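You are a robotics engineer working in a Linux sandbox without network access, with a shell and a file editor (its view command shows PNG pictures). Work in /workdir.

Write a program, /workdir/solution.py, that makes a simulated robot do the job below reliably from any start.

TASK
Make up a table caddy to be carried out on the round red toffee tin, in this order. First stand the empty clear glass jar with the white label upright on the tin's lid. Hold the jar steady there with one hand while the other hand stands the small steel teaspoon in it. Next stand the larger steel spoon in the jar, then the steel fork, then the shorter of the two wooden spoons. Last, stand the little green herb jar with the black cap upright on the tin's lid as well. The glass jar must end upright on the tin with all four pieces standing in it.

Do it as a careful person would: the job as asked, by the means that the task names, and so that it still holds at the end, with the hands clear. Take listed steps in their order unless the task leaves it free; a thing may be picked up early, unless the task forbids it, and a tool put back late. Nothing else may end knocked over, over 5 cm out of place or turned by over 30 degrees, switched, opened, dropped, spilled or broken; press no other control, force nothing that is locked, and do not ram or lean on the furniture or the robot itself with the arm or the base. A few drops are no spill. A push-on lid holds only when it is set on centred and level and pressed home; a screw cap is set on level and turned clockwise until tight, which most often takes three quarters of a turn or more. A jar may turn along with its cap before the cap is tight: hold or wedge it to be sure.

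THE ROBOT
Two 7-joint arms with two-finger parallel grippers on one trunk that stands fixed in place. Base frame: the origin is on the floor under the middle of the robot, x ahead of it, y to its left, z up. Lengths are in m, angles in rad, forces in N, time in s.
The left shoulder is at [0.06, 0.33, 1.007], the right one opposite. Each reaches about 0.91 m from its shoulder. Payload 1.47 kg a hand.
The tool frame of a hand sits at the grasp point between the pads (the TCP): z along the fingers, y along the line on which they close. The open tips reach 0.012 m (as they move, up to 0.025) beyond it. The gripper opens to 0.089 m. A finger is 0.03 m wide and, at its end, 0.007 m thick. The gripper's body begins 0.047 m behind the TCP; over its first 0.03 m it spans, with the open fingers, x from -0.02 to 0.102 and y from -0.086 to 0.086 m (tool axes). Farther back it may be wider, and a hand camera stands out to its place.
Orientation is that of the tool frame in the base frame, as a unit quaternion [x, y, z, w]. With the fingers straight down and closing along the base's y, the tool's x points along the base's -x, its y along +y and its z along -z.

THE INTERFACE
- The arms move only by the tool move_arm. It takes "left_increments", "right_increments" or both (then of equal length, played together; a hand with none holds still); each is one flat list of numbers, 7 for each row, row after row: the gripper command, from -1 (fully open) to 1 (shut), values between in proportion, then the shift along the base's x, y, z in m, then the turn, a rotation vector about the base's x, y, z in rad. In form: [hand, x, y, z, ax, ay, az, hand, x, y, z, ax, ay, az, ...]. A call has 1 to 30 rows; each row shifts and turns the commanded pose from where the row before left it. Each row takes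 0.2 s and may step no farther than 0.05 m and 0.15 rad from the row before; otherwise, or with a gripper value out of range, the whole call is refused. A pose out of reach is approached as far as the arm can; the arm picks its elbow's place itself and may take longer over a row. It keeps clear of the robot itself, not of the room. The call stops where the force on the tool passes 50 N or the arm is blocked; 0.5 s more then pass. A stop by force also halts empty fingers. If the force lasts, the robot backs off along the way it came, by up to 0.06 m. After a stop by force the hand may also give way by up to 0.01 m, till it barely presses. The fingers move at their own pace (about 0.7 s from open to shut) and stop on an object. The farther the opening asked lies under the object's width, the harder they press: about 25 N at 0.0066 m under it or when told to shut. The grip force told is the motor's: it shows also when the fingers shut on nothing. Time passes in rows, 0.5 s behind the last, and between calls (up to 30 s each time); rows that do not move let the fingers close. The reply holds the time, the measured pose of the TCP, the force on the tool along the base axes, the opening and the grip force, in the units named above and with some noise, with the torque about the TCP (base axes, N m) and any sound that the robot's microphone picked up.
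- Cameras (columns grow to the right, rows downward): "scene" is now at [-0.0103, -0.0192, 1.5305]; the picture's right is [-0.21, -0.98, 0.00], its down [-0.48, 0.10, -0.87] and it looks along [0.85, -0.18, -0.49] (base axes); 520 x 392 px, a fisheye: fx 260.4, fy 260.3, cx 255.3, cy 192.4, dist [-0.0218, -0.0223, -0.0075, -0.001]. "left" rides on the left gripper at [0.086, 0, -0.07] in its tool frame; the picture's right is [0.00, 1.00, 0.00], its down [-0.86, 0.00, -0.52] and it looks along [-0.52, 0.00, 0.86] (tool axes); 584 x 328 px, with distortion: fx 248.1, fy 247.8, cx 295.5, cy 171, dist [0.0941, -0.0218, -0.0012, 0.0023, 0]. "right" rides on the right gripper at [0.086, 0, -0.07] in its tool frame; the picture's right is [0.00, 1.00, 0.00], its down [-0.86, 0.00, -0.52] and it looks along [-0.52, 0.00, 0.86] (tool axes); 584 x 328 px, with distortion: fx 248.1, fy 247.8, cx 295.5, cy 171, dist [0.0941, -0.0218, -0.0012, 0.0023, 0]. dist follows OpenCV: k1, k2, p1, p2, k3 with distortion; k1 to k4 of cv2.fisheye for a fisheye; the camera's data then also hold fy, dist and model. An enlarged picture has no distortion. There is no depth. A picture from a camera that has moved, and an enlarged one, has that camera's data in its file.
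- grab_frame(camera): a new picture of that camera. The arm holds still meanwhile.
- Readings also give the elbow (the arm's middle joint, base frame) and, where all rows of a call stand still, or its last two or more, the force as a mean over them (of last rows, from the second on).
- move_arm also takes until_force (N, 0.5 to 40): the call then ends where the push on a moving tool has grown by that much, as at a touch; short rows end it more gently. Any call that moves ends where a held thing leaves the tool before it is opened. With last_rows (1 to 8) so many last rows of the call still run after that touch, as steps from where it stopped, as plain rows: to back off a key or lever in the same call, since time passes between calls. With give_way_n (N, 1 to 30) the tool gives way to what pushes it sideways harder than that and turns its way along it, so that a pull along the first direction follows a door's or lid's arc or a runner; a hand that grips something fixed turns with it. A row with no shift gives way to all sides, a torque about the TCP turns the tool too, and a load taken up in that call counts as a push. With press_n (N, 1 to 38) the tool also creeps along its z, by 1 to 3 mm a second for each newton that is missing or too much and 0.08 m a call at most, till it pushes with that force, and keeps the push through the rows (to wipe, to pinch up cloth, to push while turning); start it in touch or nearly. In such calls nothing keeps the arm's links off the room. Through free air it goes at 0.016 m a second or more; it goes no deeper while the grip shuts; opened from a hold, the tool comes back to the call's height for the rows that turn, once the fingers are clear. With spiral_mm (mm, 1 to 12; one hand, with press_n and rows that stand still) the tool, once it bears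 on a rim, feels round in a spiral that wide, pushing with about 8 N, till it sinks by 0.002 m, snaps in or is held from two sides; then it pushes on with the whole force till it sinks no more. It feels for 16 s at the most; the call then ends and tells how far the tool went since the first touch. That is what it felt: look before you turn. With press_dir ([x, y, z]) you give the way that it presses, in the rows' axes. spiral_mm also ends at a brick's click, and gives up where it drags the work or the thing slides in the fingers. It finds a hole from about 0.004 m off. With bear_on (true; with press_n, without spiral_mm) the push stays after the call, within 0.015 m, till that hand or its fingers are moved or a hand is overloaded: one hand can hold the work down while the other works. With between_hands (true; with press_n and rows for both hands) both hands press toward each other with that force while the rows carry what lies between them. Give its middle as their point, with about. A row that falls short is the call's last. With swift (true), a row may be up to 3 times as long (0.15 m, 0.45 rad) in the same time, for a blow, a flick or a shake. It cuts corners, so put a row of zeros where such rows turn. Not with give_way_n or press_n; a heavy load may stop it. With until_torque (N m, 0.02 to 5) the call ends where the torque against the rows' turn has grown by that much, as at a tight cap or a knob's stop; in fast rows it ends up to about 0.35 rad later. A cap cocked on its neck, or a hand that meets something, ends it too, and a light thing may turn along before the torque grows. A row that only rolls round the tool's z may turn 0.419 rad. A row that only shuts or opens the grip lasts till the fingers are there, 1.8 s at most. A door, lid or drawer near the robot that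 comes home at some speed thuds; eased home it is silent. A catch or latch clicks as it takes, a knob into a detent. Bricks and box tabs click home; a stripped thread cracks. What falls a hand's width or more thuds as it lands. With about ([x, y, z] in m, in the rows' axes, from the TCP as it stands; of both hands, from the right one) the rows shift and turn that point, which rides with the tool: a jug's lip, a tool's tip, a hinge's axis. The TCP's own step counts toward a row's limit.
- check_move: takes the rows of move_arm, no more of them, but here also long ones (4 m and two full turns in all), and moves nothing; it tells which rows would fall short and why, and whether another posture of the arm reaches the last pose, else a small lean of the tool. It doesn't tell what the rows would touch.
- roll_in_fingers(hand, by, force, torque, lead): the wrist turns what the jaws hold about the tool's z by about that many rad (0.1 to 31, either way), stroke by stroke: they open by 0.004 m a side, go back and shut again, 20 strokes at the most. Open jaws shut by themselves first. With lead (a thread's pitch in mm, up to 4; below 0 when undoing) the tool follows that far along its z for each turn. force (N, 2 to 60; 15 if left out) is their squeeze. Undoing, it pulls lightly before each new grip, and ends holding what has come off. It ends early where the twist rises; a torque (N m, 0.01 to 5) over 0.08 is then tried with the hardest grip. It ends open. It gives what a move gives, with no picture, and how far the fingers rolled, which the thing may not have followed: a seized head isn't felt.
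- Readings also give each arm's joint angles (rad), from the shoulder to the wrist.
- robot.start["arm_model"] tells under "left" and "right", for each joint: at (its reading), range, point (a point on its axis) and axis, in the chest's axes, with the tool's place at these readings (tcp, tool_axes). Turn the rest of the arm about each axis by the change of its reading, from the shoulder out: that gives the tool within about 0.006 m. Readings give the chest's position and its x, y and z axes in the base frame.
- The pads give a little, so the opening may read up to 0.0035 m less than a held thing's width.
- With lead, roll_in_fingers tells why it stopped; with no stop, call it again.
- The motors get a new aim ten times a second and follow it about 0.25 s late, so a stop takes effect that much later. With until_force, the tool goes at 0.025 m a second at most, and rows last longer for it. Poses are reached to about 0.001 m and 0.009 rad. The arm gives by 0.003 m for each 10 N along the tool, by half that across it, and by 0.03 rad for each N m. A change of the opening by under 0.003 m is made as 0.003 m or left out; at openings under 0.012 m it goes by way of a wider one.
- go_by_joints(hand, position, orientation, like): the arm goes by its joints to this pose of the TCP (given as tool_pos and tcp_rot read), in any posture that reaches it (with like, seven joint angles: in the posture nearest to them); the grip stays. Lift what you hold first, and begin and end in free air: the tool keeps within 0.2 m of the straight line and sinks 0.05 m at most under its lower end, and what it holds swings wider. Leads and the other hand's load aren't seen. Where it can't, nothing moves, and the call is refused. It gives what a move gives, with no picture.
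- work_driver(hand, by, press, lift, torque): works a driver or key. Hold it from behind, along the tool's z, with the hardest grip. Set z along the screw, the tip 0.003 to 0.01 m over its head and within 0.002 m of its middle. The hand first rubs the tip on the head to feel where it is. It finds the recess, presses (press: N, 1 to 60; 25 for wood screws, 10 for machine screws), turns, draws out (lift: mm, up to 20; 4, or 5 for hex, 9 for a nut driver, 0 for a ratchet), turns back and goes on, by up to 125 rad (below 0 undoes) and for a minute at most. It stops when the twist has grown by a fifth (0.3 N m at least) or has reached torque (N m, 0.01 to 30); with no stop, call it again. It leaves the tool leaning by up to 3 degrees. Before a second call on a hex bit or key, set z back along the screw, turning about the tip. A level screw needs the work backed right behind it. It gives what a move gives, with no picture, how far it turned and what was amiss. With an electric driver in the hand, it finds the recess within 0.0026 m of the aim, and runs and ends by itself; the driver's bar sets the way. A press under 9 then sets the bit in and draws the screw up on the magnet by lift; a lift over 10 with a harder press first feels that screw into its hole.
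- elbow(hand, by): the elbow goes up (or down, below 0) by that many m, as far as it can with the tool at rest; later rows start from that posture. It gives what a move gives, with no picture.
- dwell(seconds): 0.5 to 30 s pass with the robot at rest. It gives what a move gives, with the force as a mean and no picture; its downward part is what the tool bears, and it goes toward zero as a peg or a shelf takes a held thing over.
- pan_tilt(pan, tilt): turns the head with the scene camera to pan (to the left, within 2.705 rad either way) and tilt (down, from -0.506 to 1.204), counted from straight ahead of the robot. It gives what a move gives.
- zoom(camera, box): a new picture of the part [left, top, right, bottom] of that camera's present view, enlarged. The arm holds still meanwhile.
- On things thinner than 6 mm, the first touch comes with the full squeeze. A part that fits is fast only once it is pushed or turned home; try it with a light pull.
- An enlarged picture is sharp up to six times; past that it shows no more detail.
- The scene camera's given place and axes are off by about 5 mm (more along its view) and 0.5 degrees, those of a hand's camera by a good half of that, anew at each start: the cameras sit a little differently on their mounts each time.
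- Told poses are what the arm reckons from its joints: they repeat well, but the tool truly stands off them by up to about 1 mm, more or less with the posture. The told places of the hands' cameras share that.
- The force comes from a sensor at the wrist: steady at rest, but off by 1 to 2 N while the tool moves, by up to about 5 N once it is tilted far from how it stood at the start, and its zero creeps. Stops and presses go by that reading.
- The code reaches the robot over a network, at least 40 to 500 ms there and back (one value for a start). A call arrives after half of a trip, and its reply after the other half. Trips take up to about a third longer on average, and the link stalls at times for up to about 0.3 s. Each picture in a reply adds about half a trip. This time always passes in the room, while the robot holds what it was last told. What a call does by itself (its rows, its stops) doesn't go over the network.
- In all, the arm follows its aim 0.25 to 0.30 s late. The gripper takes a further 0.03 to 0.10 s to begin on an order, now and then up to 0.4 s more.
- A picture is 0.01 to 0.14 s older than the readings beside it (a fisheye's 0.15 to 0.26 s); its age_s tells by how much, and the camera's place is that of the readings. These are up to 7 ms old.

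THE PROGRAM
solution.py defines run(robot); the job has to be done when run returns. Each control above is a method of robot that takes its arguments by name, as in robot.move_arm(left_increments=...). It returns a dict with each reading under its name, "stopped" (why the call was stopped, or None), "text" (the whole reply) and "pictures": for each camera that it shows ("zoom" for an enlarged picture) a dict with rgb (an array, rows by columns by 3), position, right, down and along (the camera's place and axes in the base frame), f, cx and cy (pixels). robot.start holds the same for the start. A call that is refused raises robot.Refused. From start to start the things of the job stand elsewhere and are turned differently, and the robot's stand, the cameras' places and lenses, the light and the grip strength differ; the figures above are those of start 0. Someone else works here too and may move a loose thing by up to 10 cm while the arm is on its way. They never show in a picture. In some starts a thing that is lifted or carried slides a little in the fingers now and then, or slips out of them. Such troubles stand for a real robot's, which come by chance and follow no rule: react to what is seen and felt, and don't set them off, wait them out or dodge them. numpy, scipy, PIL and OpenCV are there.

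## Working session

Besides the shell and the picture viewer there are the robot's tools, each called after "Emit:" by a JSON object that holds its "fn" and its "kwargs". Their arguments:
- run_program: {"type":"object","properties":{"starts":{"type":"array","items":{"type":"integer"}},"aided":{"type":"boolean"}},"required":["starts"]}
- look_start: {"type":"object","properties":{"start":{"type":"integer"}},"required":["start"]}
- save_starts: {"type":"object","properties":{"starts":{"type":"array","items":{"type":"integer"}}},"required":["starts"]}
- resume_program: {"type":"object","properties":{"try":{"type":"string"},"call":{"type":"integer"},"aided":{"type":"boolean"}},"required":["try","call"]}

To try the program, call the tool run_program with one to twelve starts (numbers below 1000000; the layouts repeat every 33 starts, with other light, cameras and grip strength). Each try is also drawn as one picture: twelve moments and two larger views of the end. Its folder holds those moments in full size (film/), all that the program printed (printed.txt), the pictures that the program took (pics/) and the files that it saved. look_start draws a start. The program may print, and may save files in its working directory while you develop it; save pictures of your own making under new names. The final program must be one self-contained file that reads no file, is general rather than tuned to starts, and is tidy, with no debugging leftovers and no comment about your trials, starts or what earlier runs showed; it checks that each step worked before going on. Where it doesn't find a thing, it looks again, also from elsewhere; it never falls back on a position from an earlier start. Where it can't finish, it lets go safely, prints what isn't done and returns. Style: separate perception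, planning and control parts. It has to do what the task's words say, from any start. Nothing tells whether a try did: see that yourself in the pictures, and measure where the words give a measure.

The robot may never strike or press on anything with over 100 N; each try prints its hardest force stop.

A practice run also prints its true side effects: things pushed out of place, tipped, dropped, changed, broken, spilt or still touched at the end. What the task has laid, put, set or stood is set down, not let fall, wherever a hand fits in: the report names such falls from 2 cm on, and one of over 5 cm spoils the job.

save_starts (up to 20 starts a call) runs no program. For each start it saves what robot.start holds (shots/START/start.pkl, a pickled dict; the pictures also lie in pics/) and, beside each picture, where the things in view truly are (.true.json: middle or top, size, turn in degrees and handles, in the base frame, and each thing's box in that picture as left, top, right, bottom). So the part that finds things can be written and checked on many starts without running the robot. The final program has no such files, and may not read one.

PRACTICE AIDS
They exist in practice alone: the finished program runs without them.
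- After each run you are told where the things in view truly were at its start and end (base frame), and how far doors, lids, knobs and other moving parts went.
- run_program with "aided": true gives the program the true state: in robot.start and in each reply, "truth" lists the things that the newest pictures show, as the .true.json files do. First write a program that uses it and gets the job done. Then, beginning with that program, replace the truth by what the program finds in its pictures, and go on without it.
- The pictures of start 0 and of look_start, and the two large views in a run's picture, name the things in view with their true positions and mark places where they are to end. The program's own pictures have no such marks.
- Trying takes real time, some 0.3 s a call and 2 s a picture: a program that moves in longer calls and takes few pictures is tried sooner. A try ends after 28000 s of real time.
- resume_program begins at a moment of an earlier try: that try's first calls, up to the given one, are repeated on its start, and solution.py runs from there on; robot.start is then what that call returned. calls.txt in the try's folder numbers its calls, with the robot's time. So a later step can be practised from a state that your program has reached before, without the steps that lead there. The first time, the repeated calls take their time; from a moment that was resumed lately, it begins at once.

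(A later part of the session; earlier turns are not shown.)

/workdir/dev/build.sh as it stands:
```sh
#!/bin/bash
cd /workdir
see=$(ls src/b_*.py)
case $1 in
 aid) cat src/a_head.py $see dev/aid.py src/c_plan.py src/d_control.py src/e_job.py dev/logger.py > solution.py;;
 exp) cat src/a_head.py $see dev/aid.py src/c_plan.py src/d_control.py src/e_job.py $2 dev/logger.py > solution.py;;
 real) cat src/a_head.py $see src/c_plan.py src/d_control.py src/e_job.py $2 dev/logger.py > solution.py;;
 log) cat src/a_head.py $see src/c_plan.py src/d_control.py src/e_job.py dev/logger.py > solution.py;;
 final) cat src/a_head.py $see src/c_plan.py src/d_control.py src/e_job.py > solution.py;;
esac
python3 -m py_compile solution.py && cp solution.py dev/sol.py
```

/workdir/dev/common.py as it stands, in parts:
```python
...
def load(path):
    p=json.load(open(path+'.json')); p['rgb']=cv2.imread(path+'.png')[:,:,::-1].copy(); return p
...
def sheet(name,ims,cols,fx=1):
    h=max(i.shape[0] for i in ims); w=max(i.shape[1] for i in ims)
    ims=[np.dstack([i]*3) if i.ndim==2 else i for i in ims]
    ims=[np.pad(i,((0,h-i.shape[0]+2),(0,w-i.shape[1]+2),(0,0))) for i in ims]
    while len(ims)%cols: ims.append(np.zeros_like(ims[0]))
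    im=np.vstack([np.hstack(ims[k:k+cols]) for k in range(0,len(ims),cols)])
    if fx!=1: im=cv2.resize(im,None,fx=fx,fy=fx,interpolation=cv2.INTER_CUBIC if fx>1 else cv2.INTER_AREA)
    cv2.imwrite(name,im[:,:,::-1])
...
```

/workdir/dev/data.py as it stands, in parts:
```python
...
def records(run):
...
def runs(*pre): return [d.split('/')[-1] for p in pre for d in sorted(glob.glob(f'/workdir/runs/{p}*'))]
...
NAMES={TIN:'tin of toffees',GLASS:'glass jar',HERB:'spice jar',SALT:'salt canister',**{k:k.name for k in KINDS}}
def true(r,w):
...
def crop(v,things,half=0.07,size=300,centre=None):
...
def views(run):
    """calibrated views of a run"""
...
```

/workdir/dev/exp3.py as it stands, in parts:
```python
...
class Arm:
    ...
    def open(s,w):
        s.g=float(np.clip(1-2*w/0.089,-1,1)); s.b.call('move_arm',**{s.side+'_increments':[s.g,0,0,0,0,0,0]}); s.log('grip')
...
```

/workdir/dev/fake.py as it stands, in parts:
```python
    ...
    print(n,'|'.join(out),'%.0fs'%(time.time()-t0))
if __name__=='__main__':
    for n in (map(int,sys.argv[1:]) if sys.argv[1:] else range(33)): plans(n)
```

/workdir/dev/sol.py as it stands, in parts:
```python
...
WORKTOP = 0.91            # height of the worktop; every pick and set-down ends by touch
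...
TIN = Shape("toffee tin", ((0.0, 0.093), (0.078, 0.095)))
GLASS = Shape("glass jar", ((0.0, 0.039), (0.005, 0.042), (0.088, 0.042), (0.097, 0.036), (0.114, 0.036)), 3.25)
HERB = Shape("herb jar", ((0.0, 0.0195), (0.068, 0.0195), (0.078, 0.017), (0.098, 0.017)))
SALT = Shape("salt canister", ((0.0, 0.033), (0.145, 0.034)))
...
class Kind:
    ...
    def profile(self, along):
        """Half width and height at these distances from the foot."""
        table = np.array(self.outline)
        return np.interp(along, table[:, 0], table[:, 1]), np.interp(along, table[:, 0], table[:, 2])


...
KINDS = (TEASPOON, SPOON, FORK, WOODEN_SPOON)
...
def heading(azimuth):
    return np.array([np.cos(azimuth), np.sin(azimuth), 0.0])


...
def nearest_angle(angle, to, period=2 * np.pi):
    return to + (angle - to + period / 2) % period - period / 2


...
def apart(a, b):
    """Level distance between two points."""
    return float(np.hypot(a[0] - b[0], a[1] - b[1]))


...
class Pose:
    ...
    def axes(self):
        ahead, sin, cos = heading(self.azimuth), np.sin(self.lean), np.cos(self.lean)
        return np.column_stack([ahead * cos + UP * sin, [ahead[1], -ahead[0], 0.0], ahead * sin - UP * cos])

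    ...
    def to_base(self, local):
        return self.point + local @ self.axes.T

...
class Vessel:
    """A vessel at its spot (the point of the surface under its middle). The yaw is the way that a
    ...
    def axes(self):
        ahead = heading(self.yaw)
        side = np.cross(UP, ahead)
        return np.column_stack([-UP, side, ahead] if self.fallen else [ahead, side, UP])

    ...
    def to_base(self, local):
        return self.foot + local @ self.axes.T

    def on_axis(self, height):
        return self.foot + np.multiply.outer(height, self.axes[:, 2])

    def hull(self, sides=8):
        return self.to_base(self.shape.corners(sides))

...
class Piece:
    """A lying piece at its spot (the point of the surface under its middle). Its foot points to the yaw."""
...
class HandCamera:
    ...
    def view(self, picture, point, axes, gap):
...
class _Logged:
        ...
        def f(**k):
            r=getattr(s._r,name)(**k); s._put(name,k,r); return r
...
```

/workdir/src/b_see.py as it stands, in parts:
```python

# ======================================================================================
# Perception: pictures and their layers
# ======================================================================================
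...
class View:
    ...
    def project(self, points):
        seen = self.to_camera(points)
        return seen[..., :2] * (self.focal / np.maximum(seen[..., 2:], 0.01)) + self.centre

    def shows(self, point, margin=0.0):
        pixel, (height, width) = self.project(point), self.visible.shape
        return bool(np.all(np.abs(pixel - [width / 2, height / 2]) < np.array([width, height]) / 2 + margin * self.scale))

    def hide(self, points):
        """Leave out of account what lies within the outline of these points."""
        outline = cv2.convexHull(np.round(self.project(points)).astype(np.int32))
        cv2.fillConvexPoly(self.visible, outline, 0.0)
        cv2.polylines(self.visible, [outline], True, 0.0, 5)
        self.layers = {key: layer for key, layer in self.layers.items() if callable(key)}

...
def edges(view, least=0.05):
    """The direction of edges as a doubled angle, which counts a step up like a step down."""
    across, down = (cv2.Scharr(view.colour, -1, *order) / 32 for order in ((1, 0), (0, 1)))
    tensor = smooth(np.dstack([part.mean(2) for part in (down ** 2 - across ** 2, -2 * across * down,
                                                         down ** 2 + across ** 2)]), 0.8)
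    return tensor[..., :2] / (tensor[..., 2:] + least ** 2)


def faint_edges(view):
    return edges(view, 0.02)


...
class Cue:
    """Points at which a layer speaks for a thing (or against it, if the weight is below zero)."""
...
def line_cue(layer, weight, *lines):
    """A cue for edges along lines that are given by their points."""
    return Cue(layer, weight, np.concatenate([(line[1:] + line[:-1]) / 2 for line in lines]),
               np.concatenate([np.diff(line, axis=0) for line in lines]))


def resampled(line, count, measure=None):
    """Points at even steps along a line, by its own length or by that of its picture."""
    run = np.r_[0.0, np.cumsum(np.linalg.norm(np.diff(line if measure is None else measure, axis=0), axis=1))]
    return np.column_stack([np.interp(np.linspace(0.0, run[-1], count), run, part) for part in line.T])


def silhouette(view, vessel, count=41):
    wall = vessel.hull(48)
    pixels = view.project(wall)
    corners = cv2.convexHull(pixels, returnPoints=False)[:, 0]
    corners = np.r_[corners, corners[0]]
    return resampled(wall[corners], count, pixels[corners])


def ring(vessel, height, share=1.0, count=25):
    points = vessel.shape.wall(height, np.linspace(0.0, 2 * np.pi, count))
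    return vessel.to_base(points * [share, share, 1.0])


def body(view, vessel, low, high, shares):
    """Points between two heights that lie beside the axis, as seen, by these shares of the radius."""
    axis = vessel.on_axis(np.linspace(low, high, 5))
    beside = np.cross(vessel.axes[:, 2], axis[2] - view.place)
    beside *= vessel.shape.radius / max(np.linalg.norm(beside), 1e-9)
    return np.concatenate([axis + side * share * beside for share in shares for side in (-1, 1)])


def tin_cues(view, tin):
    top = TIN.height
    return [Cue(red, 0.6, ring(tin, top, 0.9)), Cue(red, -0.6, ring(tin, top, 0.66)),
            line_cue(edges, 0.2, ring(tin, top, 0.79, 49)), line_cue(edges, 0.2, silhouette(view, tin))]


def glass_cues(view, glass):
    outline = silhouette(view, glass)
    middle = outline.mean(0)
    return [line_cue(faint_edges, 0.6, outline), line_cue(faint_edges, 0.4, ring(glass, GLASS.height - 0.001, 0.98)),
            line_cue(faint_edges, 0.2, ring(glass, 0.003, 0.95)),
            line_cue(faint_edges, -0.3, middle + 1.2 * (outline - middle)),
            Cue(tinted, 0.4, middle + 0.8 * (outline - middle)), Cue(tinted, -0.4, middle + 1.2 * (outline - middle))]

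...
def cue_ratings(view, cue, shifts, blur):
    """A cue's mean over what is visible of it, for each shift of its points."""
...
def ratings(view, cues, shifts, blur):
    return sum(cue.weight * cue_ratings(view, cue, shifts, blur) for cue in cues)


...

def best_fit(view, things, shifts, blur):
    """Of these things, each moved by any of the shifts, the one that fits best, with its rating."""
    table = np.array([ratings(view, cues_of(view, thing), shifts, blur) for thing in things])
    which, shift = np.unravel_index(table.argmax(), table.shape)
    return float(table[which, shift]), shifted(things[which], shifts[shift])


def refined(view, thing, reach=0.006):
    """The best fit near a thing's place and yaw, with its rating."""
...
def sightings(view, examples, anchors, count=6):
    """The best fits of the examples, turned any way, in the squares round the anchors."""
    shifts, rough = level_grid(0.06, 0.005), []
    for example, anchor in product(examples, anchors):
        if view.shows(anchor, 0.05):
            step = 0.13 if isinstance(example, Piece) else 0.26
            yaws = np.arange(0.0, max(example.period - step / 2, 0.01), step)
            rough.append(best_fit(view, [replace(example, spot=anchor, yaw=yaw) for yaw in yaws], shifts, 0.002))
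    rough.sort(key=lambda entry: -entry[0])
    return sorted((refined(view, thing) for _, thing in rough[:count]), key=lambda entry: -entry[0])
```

```bash
cd /workdir; python3 - <<'E'
s=open('/workdir/src/b_see.py').read()
a=s.index('def resampled('); b=s.index('# ======================================================================================\n# Perception: finding')
s=s[:a]+'''def resampled(line, count, measure=None):
    """Points at even steps along a line, by its own length or by that of its picture."""
    run = np.r_[0.0, np.cumsum(np.linalg.norm(np.diff(line if measure is None else measure, axis=0), axis=1))]
    return np.column_stack([np.interp(np.linspace(0.0, run[-1], count), run, part) for part in line.T])


def silhouette(view, vessel, count):
    """A vessel's outline as seen, and the directions outward from it."""
    wall = vessel.hull(48)
    pixels = view.project(wall)
    corners = cv2.convexHull(pixels, returnPoints=False)[:, 0]
    corners = np.r_[corners, corners[0]]
    outline = resampled(wall[corners], count, pixels[corners])
    outward = np.cross(np.gradient(outline, axis=0), outline - view.place)
    return outline, outward / np.linalg.norm(outward, axis=1, keepdims=True)


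def ring(vessel, height, share, count):
    points = vessel.shape.wall(height, np.linspace(0.0, 2 * np.pi, count))
    return vessel.to_base(points * [share, share, 1.0])


def body(view, vessel, low, high):
    """Points that cover a vessel, as seen, between two heights."""
    axis = vessel.on_axis(np.linspace(low, high, 5))
    beside = np.cross(vessel.axes[:, 2], axis[2] - view.place)
    beside *= vessel.shape.radius / max(np.linalg.norm(beside), 1e-9)
    return np.concatenate([axis + share * beside for share in (-0.75, -0.25, 0.25, 0.75)])


def tin_cues(view, tin, count):
    return [Cue(red, 0.6, ring(tin, TIN.height, 0.9, count)), Cue(red, -0.6, ring(tin, TIN.height, 0.66, count)),
            line_cue(edges, 0.2, ring(tin, TIN.height, 0.79, count)), line_cue(edges, 0.2, silhouette(view, tin, count)[0])]


def glass_cues(view, glass, count):
    outline, outward = silhouette(view, glass, count)
    return [line_cue(faint_edges, 0.6, outline), line_cue(faint_edges, -0.4, outline + 0.003 * outward),
            line_cue(faint_edges, 0.35, ring(glass, GLASS.height - 0.001, 0.98, count)),
            line_cue(faint_edges, 0.15, ring(glass, 0.003, 0.95, count)),
            Cue(tinted, 0.2, outline - 0.007 * outward), Cue(tinted, -0.2, outline + 0.007 * outward)]


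def herb_cues(view, herb, count):
    (outline, outward), cap = silhouette(view, herb, count), ring(herb, HERB.height, 0.6, 9)
    return [Cue(green, 0.4, body(view, herb, 0.01, 0.055)), Cue(green, -0.5, outline + 0.007 * outward),
            Cue(dark, 0.2, cap), Cue(green, -0.2, cap), line_cue(edges, 0.4, outline),
            line_cue(edges, -0.2, outline + 0.004 * outward), line_cue(edges, 0.15, ring(herb, HERB.height, 1.0, count))]


def salt_cues(view, salt, count):
    outline, outward = silhouette(view, salt, count)
    return [Cue(tan, 0.4, body(view, salt, 0.02, 0.09)), Cue(tan, -0.4, outline + 0.007 * outward),
            Cue(tan, -0.3, ring(salt, SALT.height, 0.6, 9)), line_cue(edges, 0.5, outline),
            line_cue(edges, 0.3, ring(salt, SALT.height, 1.0, count))]


def piece_cues(view, piece, count):
    kind, side = piece.kind, heading(piece.yaw + np.pi / 2)

    def lines(start, end, points, share=1.0, margin=0.0):
        along = np.linspace(start, end, points)
        spine, beside = piece.spine(along), (share * kind.profile(along)[0] + margin)[:, None] * side
        return spine - beside, spine + beside

    head, handle = [(0.0, kind.neck), (kind.neck, kind.length)][::-1 if kind.wooden else 1]
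    beyond = [*lines(-0.02, -0.005, count // 10), *lines(kind.length + 0.005, kind.length + 0.02, count // 10)]
    flanks = lines(0.0, kind.length, count // 3, margin=0.008)
    stuff = tan if kind.wooden else odd
    return [line_cue(edges, 0.4, *lines(*handle, count // 3)), line_cue(edges, 0.3, *lines(*head, count // 3)),
            line_cue(edges, -0.15, *beyond), line_cue(edges, -0.3, *flanks),
            Cue(stuff, 0.25, np.concatenate(lines(*handle, count // 4, 0.4))),
            Cue(stuff, 0.3, np.concatenate(lines(*head, count // 4, 0.6))),
            Cue(stuff, -0.15, np.concatenate(beyond)), Cue(stuff, -0.4, np.concatenate(flanks))]


def cues_of(view, thing, count=120):
    """The cues for a thing, with about so many points round its outline."""
    looks = {TIN: tin_cues, GLASS: glass_cues, HERB: herb_cues, SALT: salt_cues}
    return (piece_cues if isinstance(thing, Piece) else looks[thing.shape])(view, thing, count)


'''+s[b:]
s=s.replace('''def best_fit(view, things, shifts, blur):
    """Of these things, each moved by any of the shifts, the one that fits best, with its rating."""
    table = np.array([ratings(view, cues_of(view, thing), shifts, blur) for thing in things])''','''def best_fit(view, things, shifts, blur, count=120):
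    """Of these things, each moved by any of the shifts, the one that fits best, with its rating."""
    table = np.array([ratings(view, cues_of(view, thing, count), shifts, blur) for thing in things])''')
s=s.replace("for yaw in yaws], shifts, 0.002))","for yaw in yaws], shifts, 0.002, 33))")
s=s.replace("return edges(view, 0.02)","return edges(view, 0.025)")
open('/workdir/src/b_see.py','w').write(s)
E
dev/build.sh aid; cd dev; cat > cand.py <<'E'
"""global search in every survey-like view; saves the candidates' cue ratings"""
import os; os.environ['OMP_NUM_THREADS']='1'; os.environ['OPENBLAS_NUM_THREADS']='1'
from data import *
import time,multiprocessing as mp
cv2.setNumThreads(1)
ANCH=[np.array([x,y,WORKTOP]) for x in np.arange(0.35,0.85,0.12) for y in np.arange(-0.48,0.5,0.12)]
Z=np.zeros((1,3))
def same(t,f):
    if apart(t.spot,f.spot)>0.02: return False
    return abs(nearest_angle(f.yaw-t.yaw,0))<0.3 if isinstance(t,Piece) else t.fallen==f.fallen
def job(a):
    run,whats=a; out=[]; V=views(run)
    pick=[V[i] for i in (0,1,2,4,7,9)] if run.startswith('011') else [(r,v) for r,v in V if 'survey' in r['fn']][:6:1]
    for r,v in pick:
        for w in (TIN,HERB,SALT,GLASS,*KINDS):
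            t=true(r,w)
            if NAMES[w] in whats or whats==['all']:
                t0=time.time(); ex=Piece(w,Z[0],0) if isinstance(w,Kind) else Vessel(w,Z[0])
                C=sightings(v,[ex],ANCH); shown=t is not None and v.shows(t.spot,-0.03) and (t.spot[2]<0.95) and not getattr(t,'fallen',0)
                if shown and not any(same(t,f) for q,f in C): C.append(refined(v,t,0.012)+('missed',))
                out.append(dict(run=run,n=r['n'],cam=r['cam'],what=NAMES[w],shown=shown,dt=time.time()-t0,C=[dict(q=c[0],ok=t is not None and same(t,c[1]),missed=len(c)>2,spot=c[1].spot,yaw=c[1].yaw,x=[float(cue_ratings(v,k,Z,0.0006)[0]) for k in cues_of(v,c[1])],on=[NAMES[o] for o in NAMES if true(r,o) is not None and apart(true(r,o).spot,c[1].spot)<0.04]) for c in C]))
            if t is not None and w in (TIN,HERB,SALT) and v.shows(t.spot,0.1): v.hide((refined(v,t,0.012)[1] if v.shows(t.spot) else t).hull(24))
    return out
def report(O):
    for w in NAMES.values():
        for cam in ('scene','hand'):
            L=[o for o in O if o['what']==w and (o['cam']=='scene')==(cam=='scene')]
            if not L: continue
            P=sorted(max([c['q'] for c in o['C'] if c['ok']],default=-1) for o in L if o['shown']); F=sorted([(c['q'],np.round(c['spot'][:2],2).tolist(),c['on']) for o in L for c in o['C'] if not c['ok'] and not c['on']],key=lambda e:-e[0])
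            G=sorted([(c['q'],c['on'][0]) for o in L for c in o['C'] if not c['ok'] and c['on']],key=lambda e:-e[0])
            print(w[:8].ljust(8),cam,'n%d miss%d t%.1f'%(len(P),sum(c['missed'] for o in L for c in o['C']),np.mean([o['dt'] for o in L])),'true',np.round(P[:5],2),'med %.2f'%np.median(P),'| false',[(round(f[0],2),f[1]) for f in F[:3]],[(round(g[0],2),g[1][:5]) for g in G[:2]])
if __name__=='__main__':
    with mp.Pool(2) as p: O=sum(p.map(job,[(r,sys.argv[2:]) for r in runs('011')],1),[])
    pickle.dump(O,open(sys.argv[1],'wb')); report(O)
E
time python3 cand.py /tmp/c1.pkl all
```

```text
tin of t scene n12 miss0 t0.2 true [0.84 0.87 0.9  0.93 0.94] med 0.94 | false [(0.23, [0.64, -0.34]), (0.23, [0.65, -0.29]), (0.23, [0.65, -0.29])] [(0.15, 'spice'), (0.14, 'spoon')]
tin of t hand n38 miss0 t0.1 true [0.2  0.24 0.61 0.66 0.71] med 0.91 | false [(0.25, [0.58, 0.12]), (0.24, [0.46, -0.07]), (0.23, [0.65, 0.09])] [(0.18, 'salt '), (0.17, 'salt ')]
glass ja scene n12 miss1 t0.7 true [0.2  0.44 0.44 0.46 0.47] med 0.52 | false [(0.42, [0.83, 0.04]), (0.41, [0.83, 0.04]), (0.4, [0.77, -0.07])] [(0.24, 'spoon')]
glass ja hand n17 miss4 t0.8 true [0.21 0.26 0.26 0.3  0.38] med 0.62 | false [(0.5, [0.69, 0.01]), (0.5, [0.79, -0.04]), (0.49, [0.75, 0.01])] [(0.36, 'teasp'), (0.32, 'short')]
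spice ja scene n12 miss0 t0.2 true [0.74 0.74 0.79 0.83 0.84] med 0.85 | false [(0.54, [0.78, 0.29]), (0.54, [0.78, 0.29]), (0.54, [0.78, 0.29])] [(0.68, 'spice'), (0.62, 'spice')]
spice ja hand n25 miss6 t0.1 true [-1.    0.18  0.19  0.22  0.25] med 0.62 | false [(0.43, [0.61, 0.23]), (0.42, [0.48, -0.34]), (0.42, [0.75, 0.28])] [(0.33, 'spice'), (0.28, 'short')]
salt can scene n10 miss3 t0.1 true [0.53 0.63 0.7  0.71 0.71] med 0.71 | false [(0.8, [0.73, -0.06]), (0.8, [0.73, -0.06]), (0.73, [0.68, -0.01])] [(0.82, 'salt '), (0.82, 'salt ')]
salt can hand n37 miss0 t0.1 true [0.24 0.33 0.38 0.38 0.42] med 0.47 | false [(0.5, [0.65, -0.33]), (0.5, [0.65, -0.33]), (0.46, [0.7, -0.39])] [(0.5, 'glass'), (0.46, 'glass')]
teaspoon scene n12 miss9 t2.9 true [0.38 0.4  0.44 0.44 0.47] med 0.50 | false [(0.82, [0.32, 0.48]), (0.79, [0.32, 0.47]), (0.78, [0.31, 0.42])] [(0.62, 'fork'), (0.62, 'fork')]
teaspoon hand n35 miss14 t3.0 true [0.39 0.41 0.44 0.46 0.49] med 0.65 | false [(0.81, [0.82, -0.46]), (0.79, [0.73, 0.5]), (0.76, [0.68, 0.52])] [(0.82, 'fork'), (0.79, 'fork')]
spoon    scene n12 miss2 t2.8 true [0.52 0.58 0.66 0.66 0.67] med 0.68 | false [(0.74, [0.33, 0.21]), (0.73, [0.37, 0.16]), (0.69, [0.31, 0.46])] [(0.79, 'short'), (0.76, 'short')]
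spoon    hand n26 miss6 t2.9 true [0.51 0.55 0.57 0.64 0.67] med 0.77 | false [(0.7, [0.67, 0.29]), (0.7, [0.67, 0.29]), (0.69, [0.63, 0.3])] [(0.81, 'fork'), (0.76, 'short')]
fork     scene n12 miss2 t2.8 true [-1.    0.62  0.62  0.62  0.67] med 0.70 | false [(0.77, [0.31, 0.46]), (0.75, [0.3, 0.46]), (0.74, [0.31, 0.46])] [(0.75, 'spoon'), (0.75, 'spoon')]
fork     hand n33 miss10 t2.9 true [0.23 0.26 0.32 0.33 0.34] med 0.87 | false [(0.81, [0.57, 0.34]), (0.81, [0.63, 0.29]), (0.81, [0.63, 0.29])] [(0.84, 'spoon'), (0.82, 'spoon')]
short wo scene n12 miss0 t2.8 true [0.76 0.78 0.79 0.79 0.81] med 0.81 | false [(0.61, [0.46, -0.34]), (0.59, [0.37, -0.3]), (0.59, [0.37, -0.3])] [(0.62, 'spoon')]
short wo hand n25 miss2 t3.0 true [0.38 0.44 0.5  0.55 0.55] med 0.73 | false [(0.66, [0.58, 0.31]), (0.66, [0.58, 0.31]), (0.65, [0.64, 0.16])] [(0.48, 'short'), (0.44, 'spice')]
real	7m55.192s
user	15m22.558s
sys	0m2.429s
```

```bash
cd /workdir/dev; cat > showf.py <<'E'
from data import *
O=pickle.load(open(sys.argv[1],'rb')); ims=[]; W={v:k for k,v in NAMES.items()}; cache={}
def view(o):
    if o['run'] not in cache: cache[o['run']]={r['n']:r for r in records(o['run'])}
    return cache[o['run']][o['n']]
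VV={}
def get(o):
    if o['run'] not in VV: VV[o['run']]={r['n']:v for r,v in views(o['run'])}
    return VV[o['run']][o['n']]
for w in sys.argv[2:]:
    L=[o for o in O if o['what']==w]; seen=[]; F=[]
    for q,o,c in sorted([(c['q'],o,c) for o in L for c in o['C'] if not c['ok'] and not c['on']],key=lambda e:-e[0]):
        if all(apart(c['spot'],s)>0.07 for s in seen): seen.append(c['spot']); F.append((q,o,c))
    P=sorted([max([(c['q'],o,c) for c in o['C'] if c['ok']],key=lambda e:e[0]) for o in L if o['shown'] and any(c['ok'] for c in o['C'])],key=lambda e:e[0])
    for q,o,c in F[:8]+P[:8]:
        k=W[w]; t=Piece(k,c['spot'],c['yaw']) if isinstance(k,Kind) else Vessel(k,c['spot'],c['yaw']); im=crop(get(o),[t],0.62*k.length if isinstance(k,Kind) else 0.09,220)
        cv2.putText(im,'%.2f %s/%d'%(q,o['run'][9:],o['n']),(2,14),0,0.5,(0,255,0) if c['ok'] else (255,60,60),2); ims.append(im)
sheet('/workdir/dev/v.png',ims,8)
E
python3 showf.py /tmp/c1.pkl teaspoon fork "glass jar"
```

```text
(no output)
```

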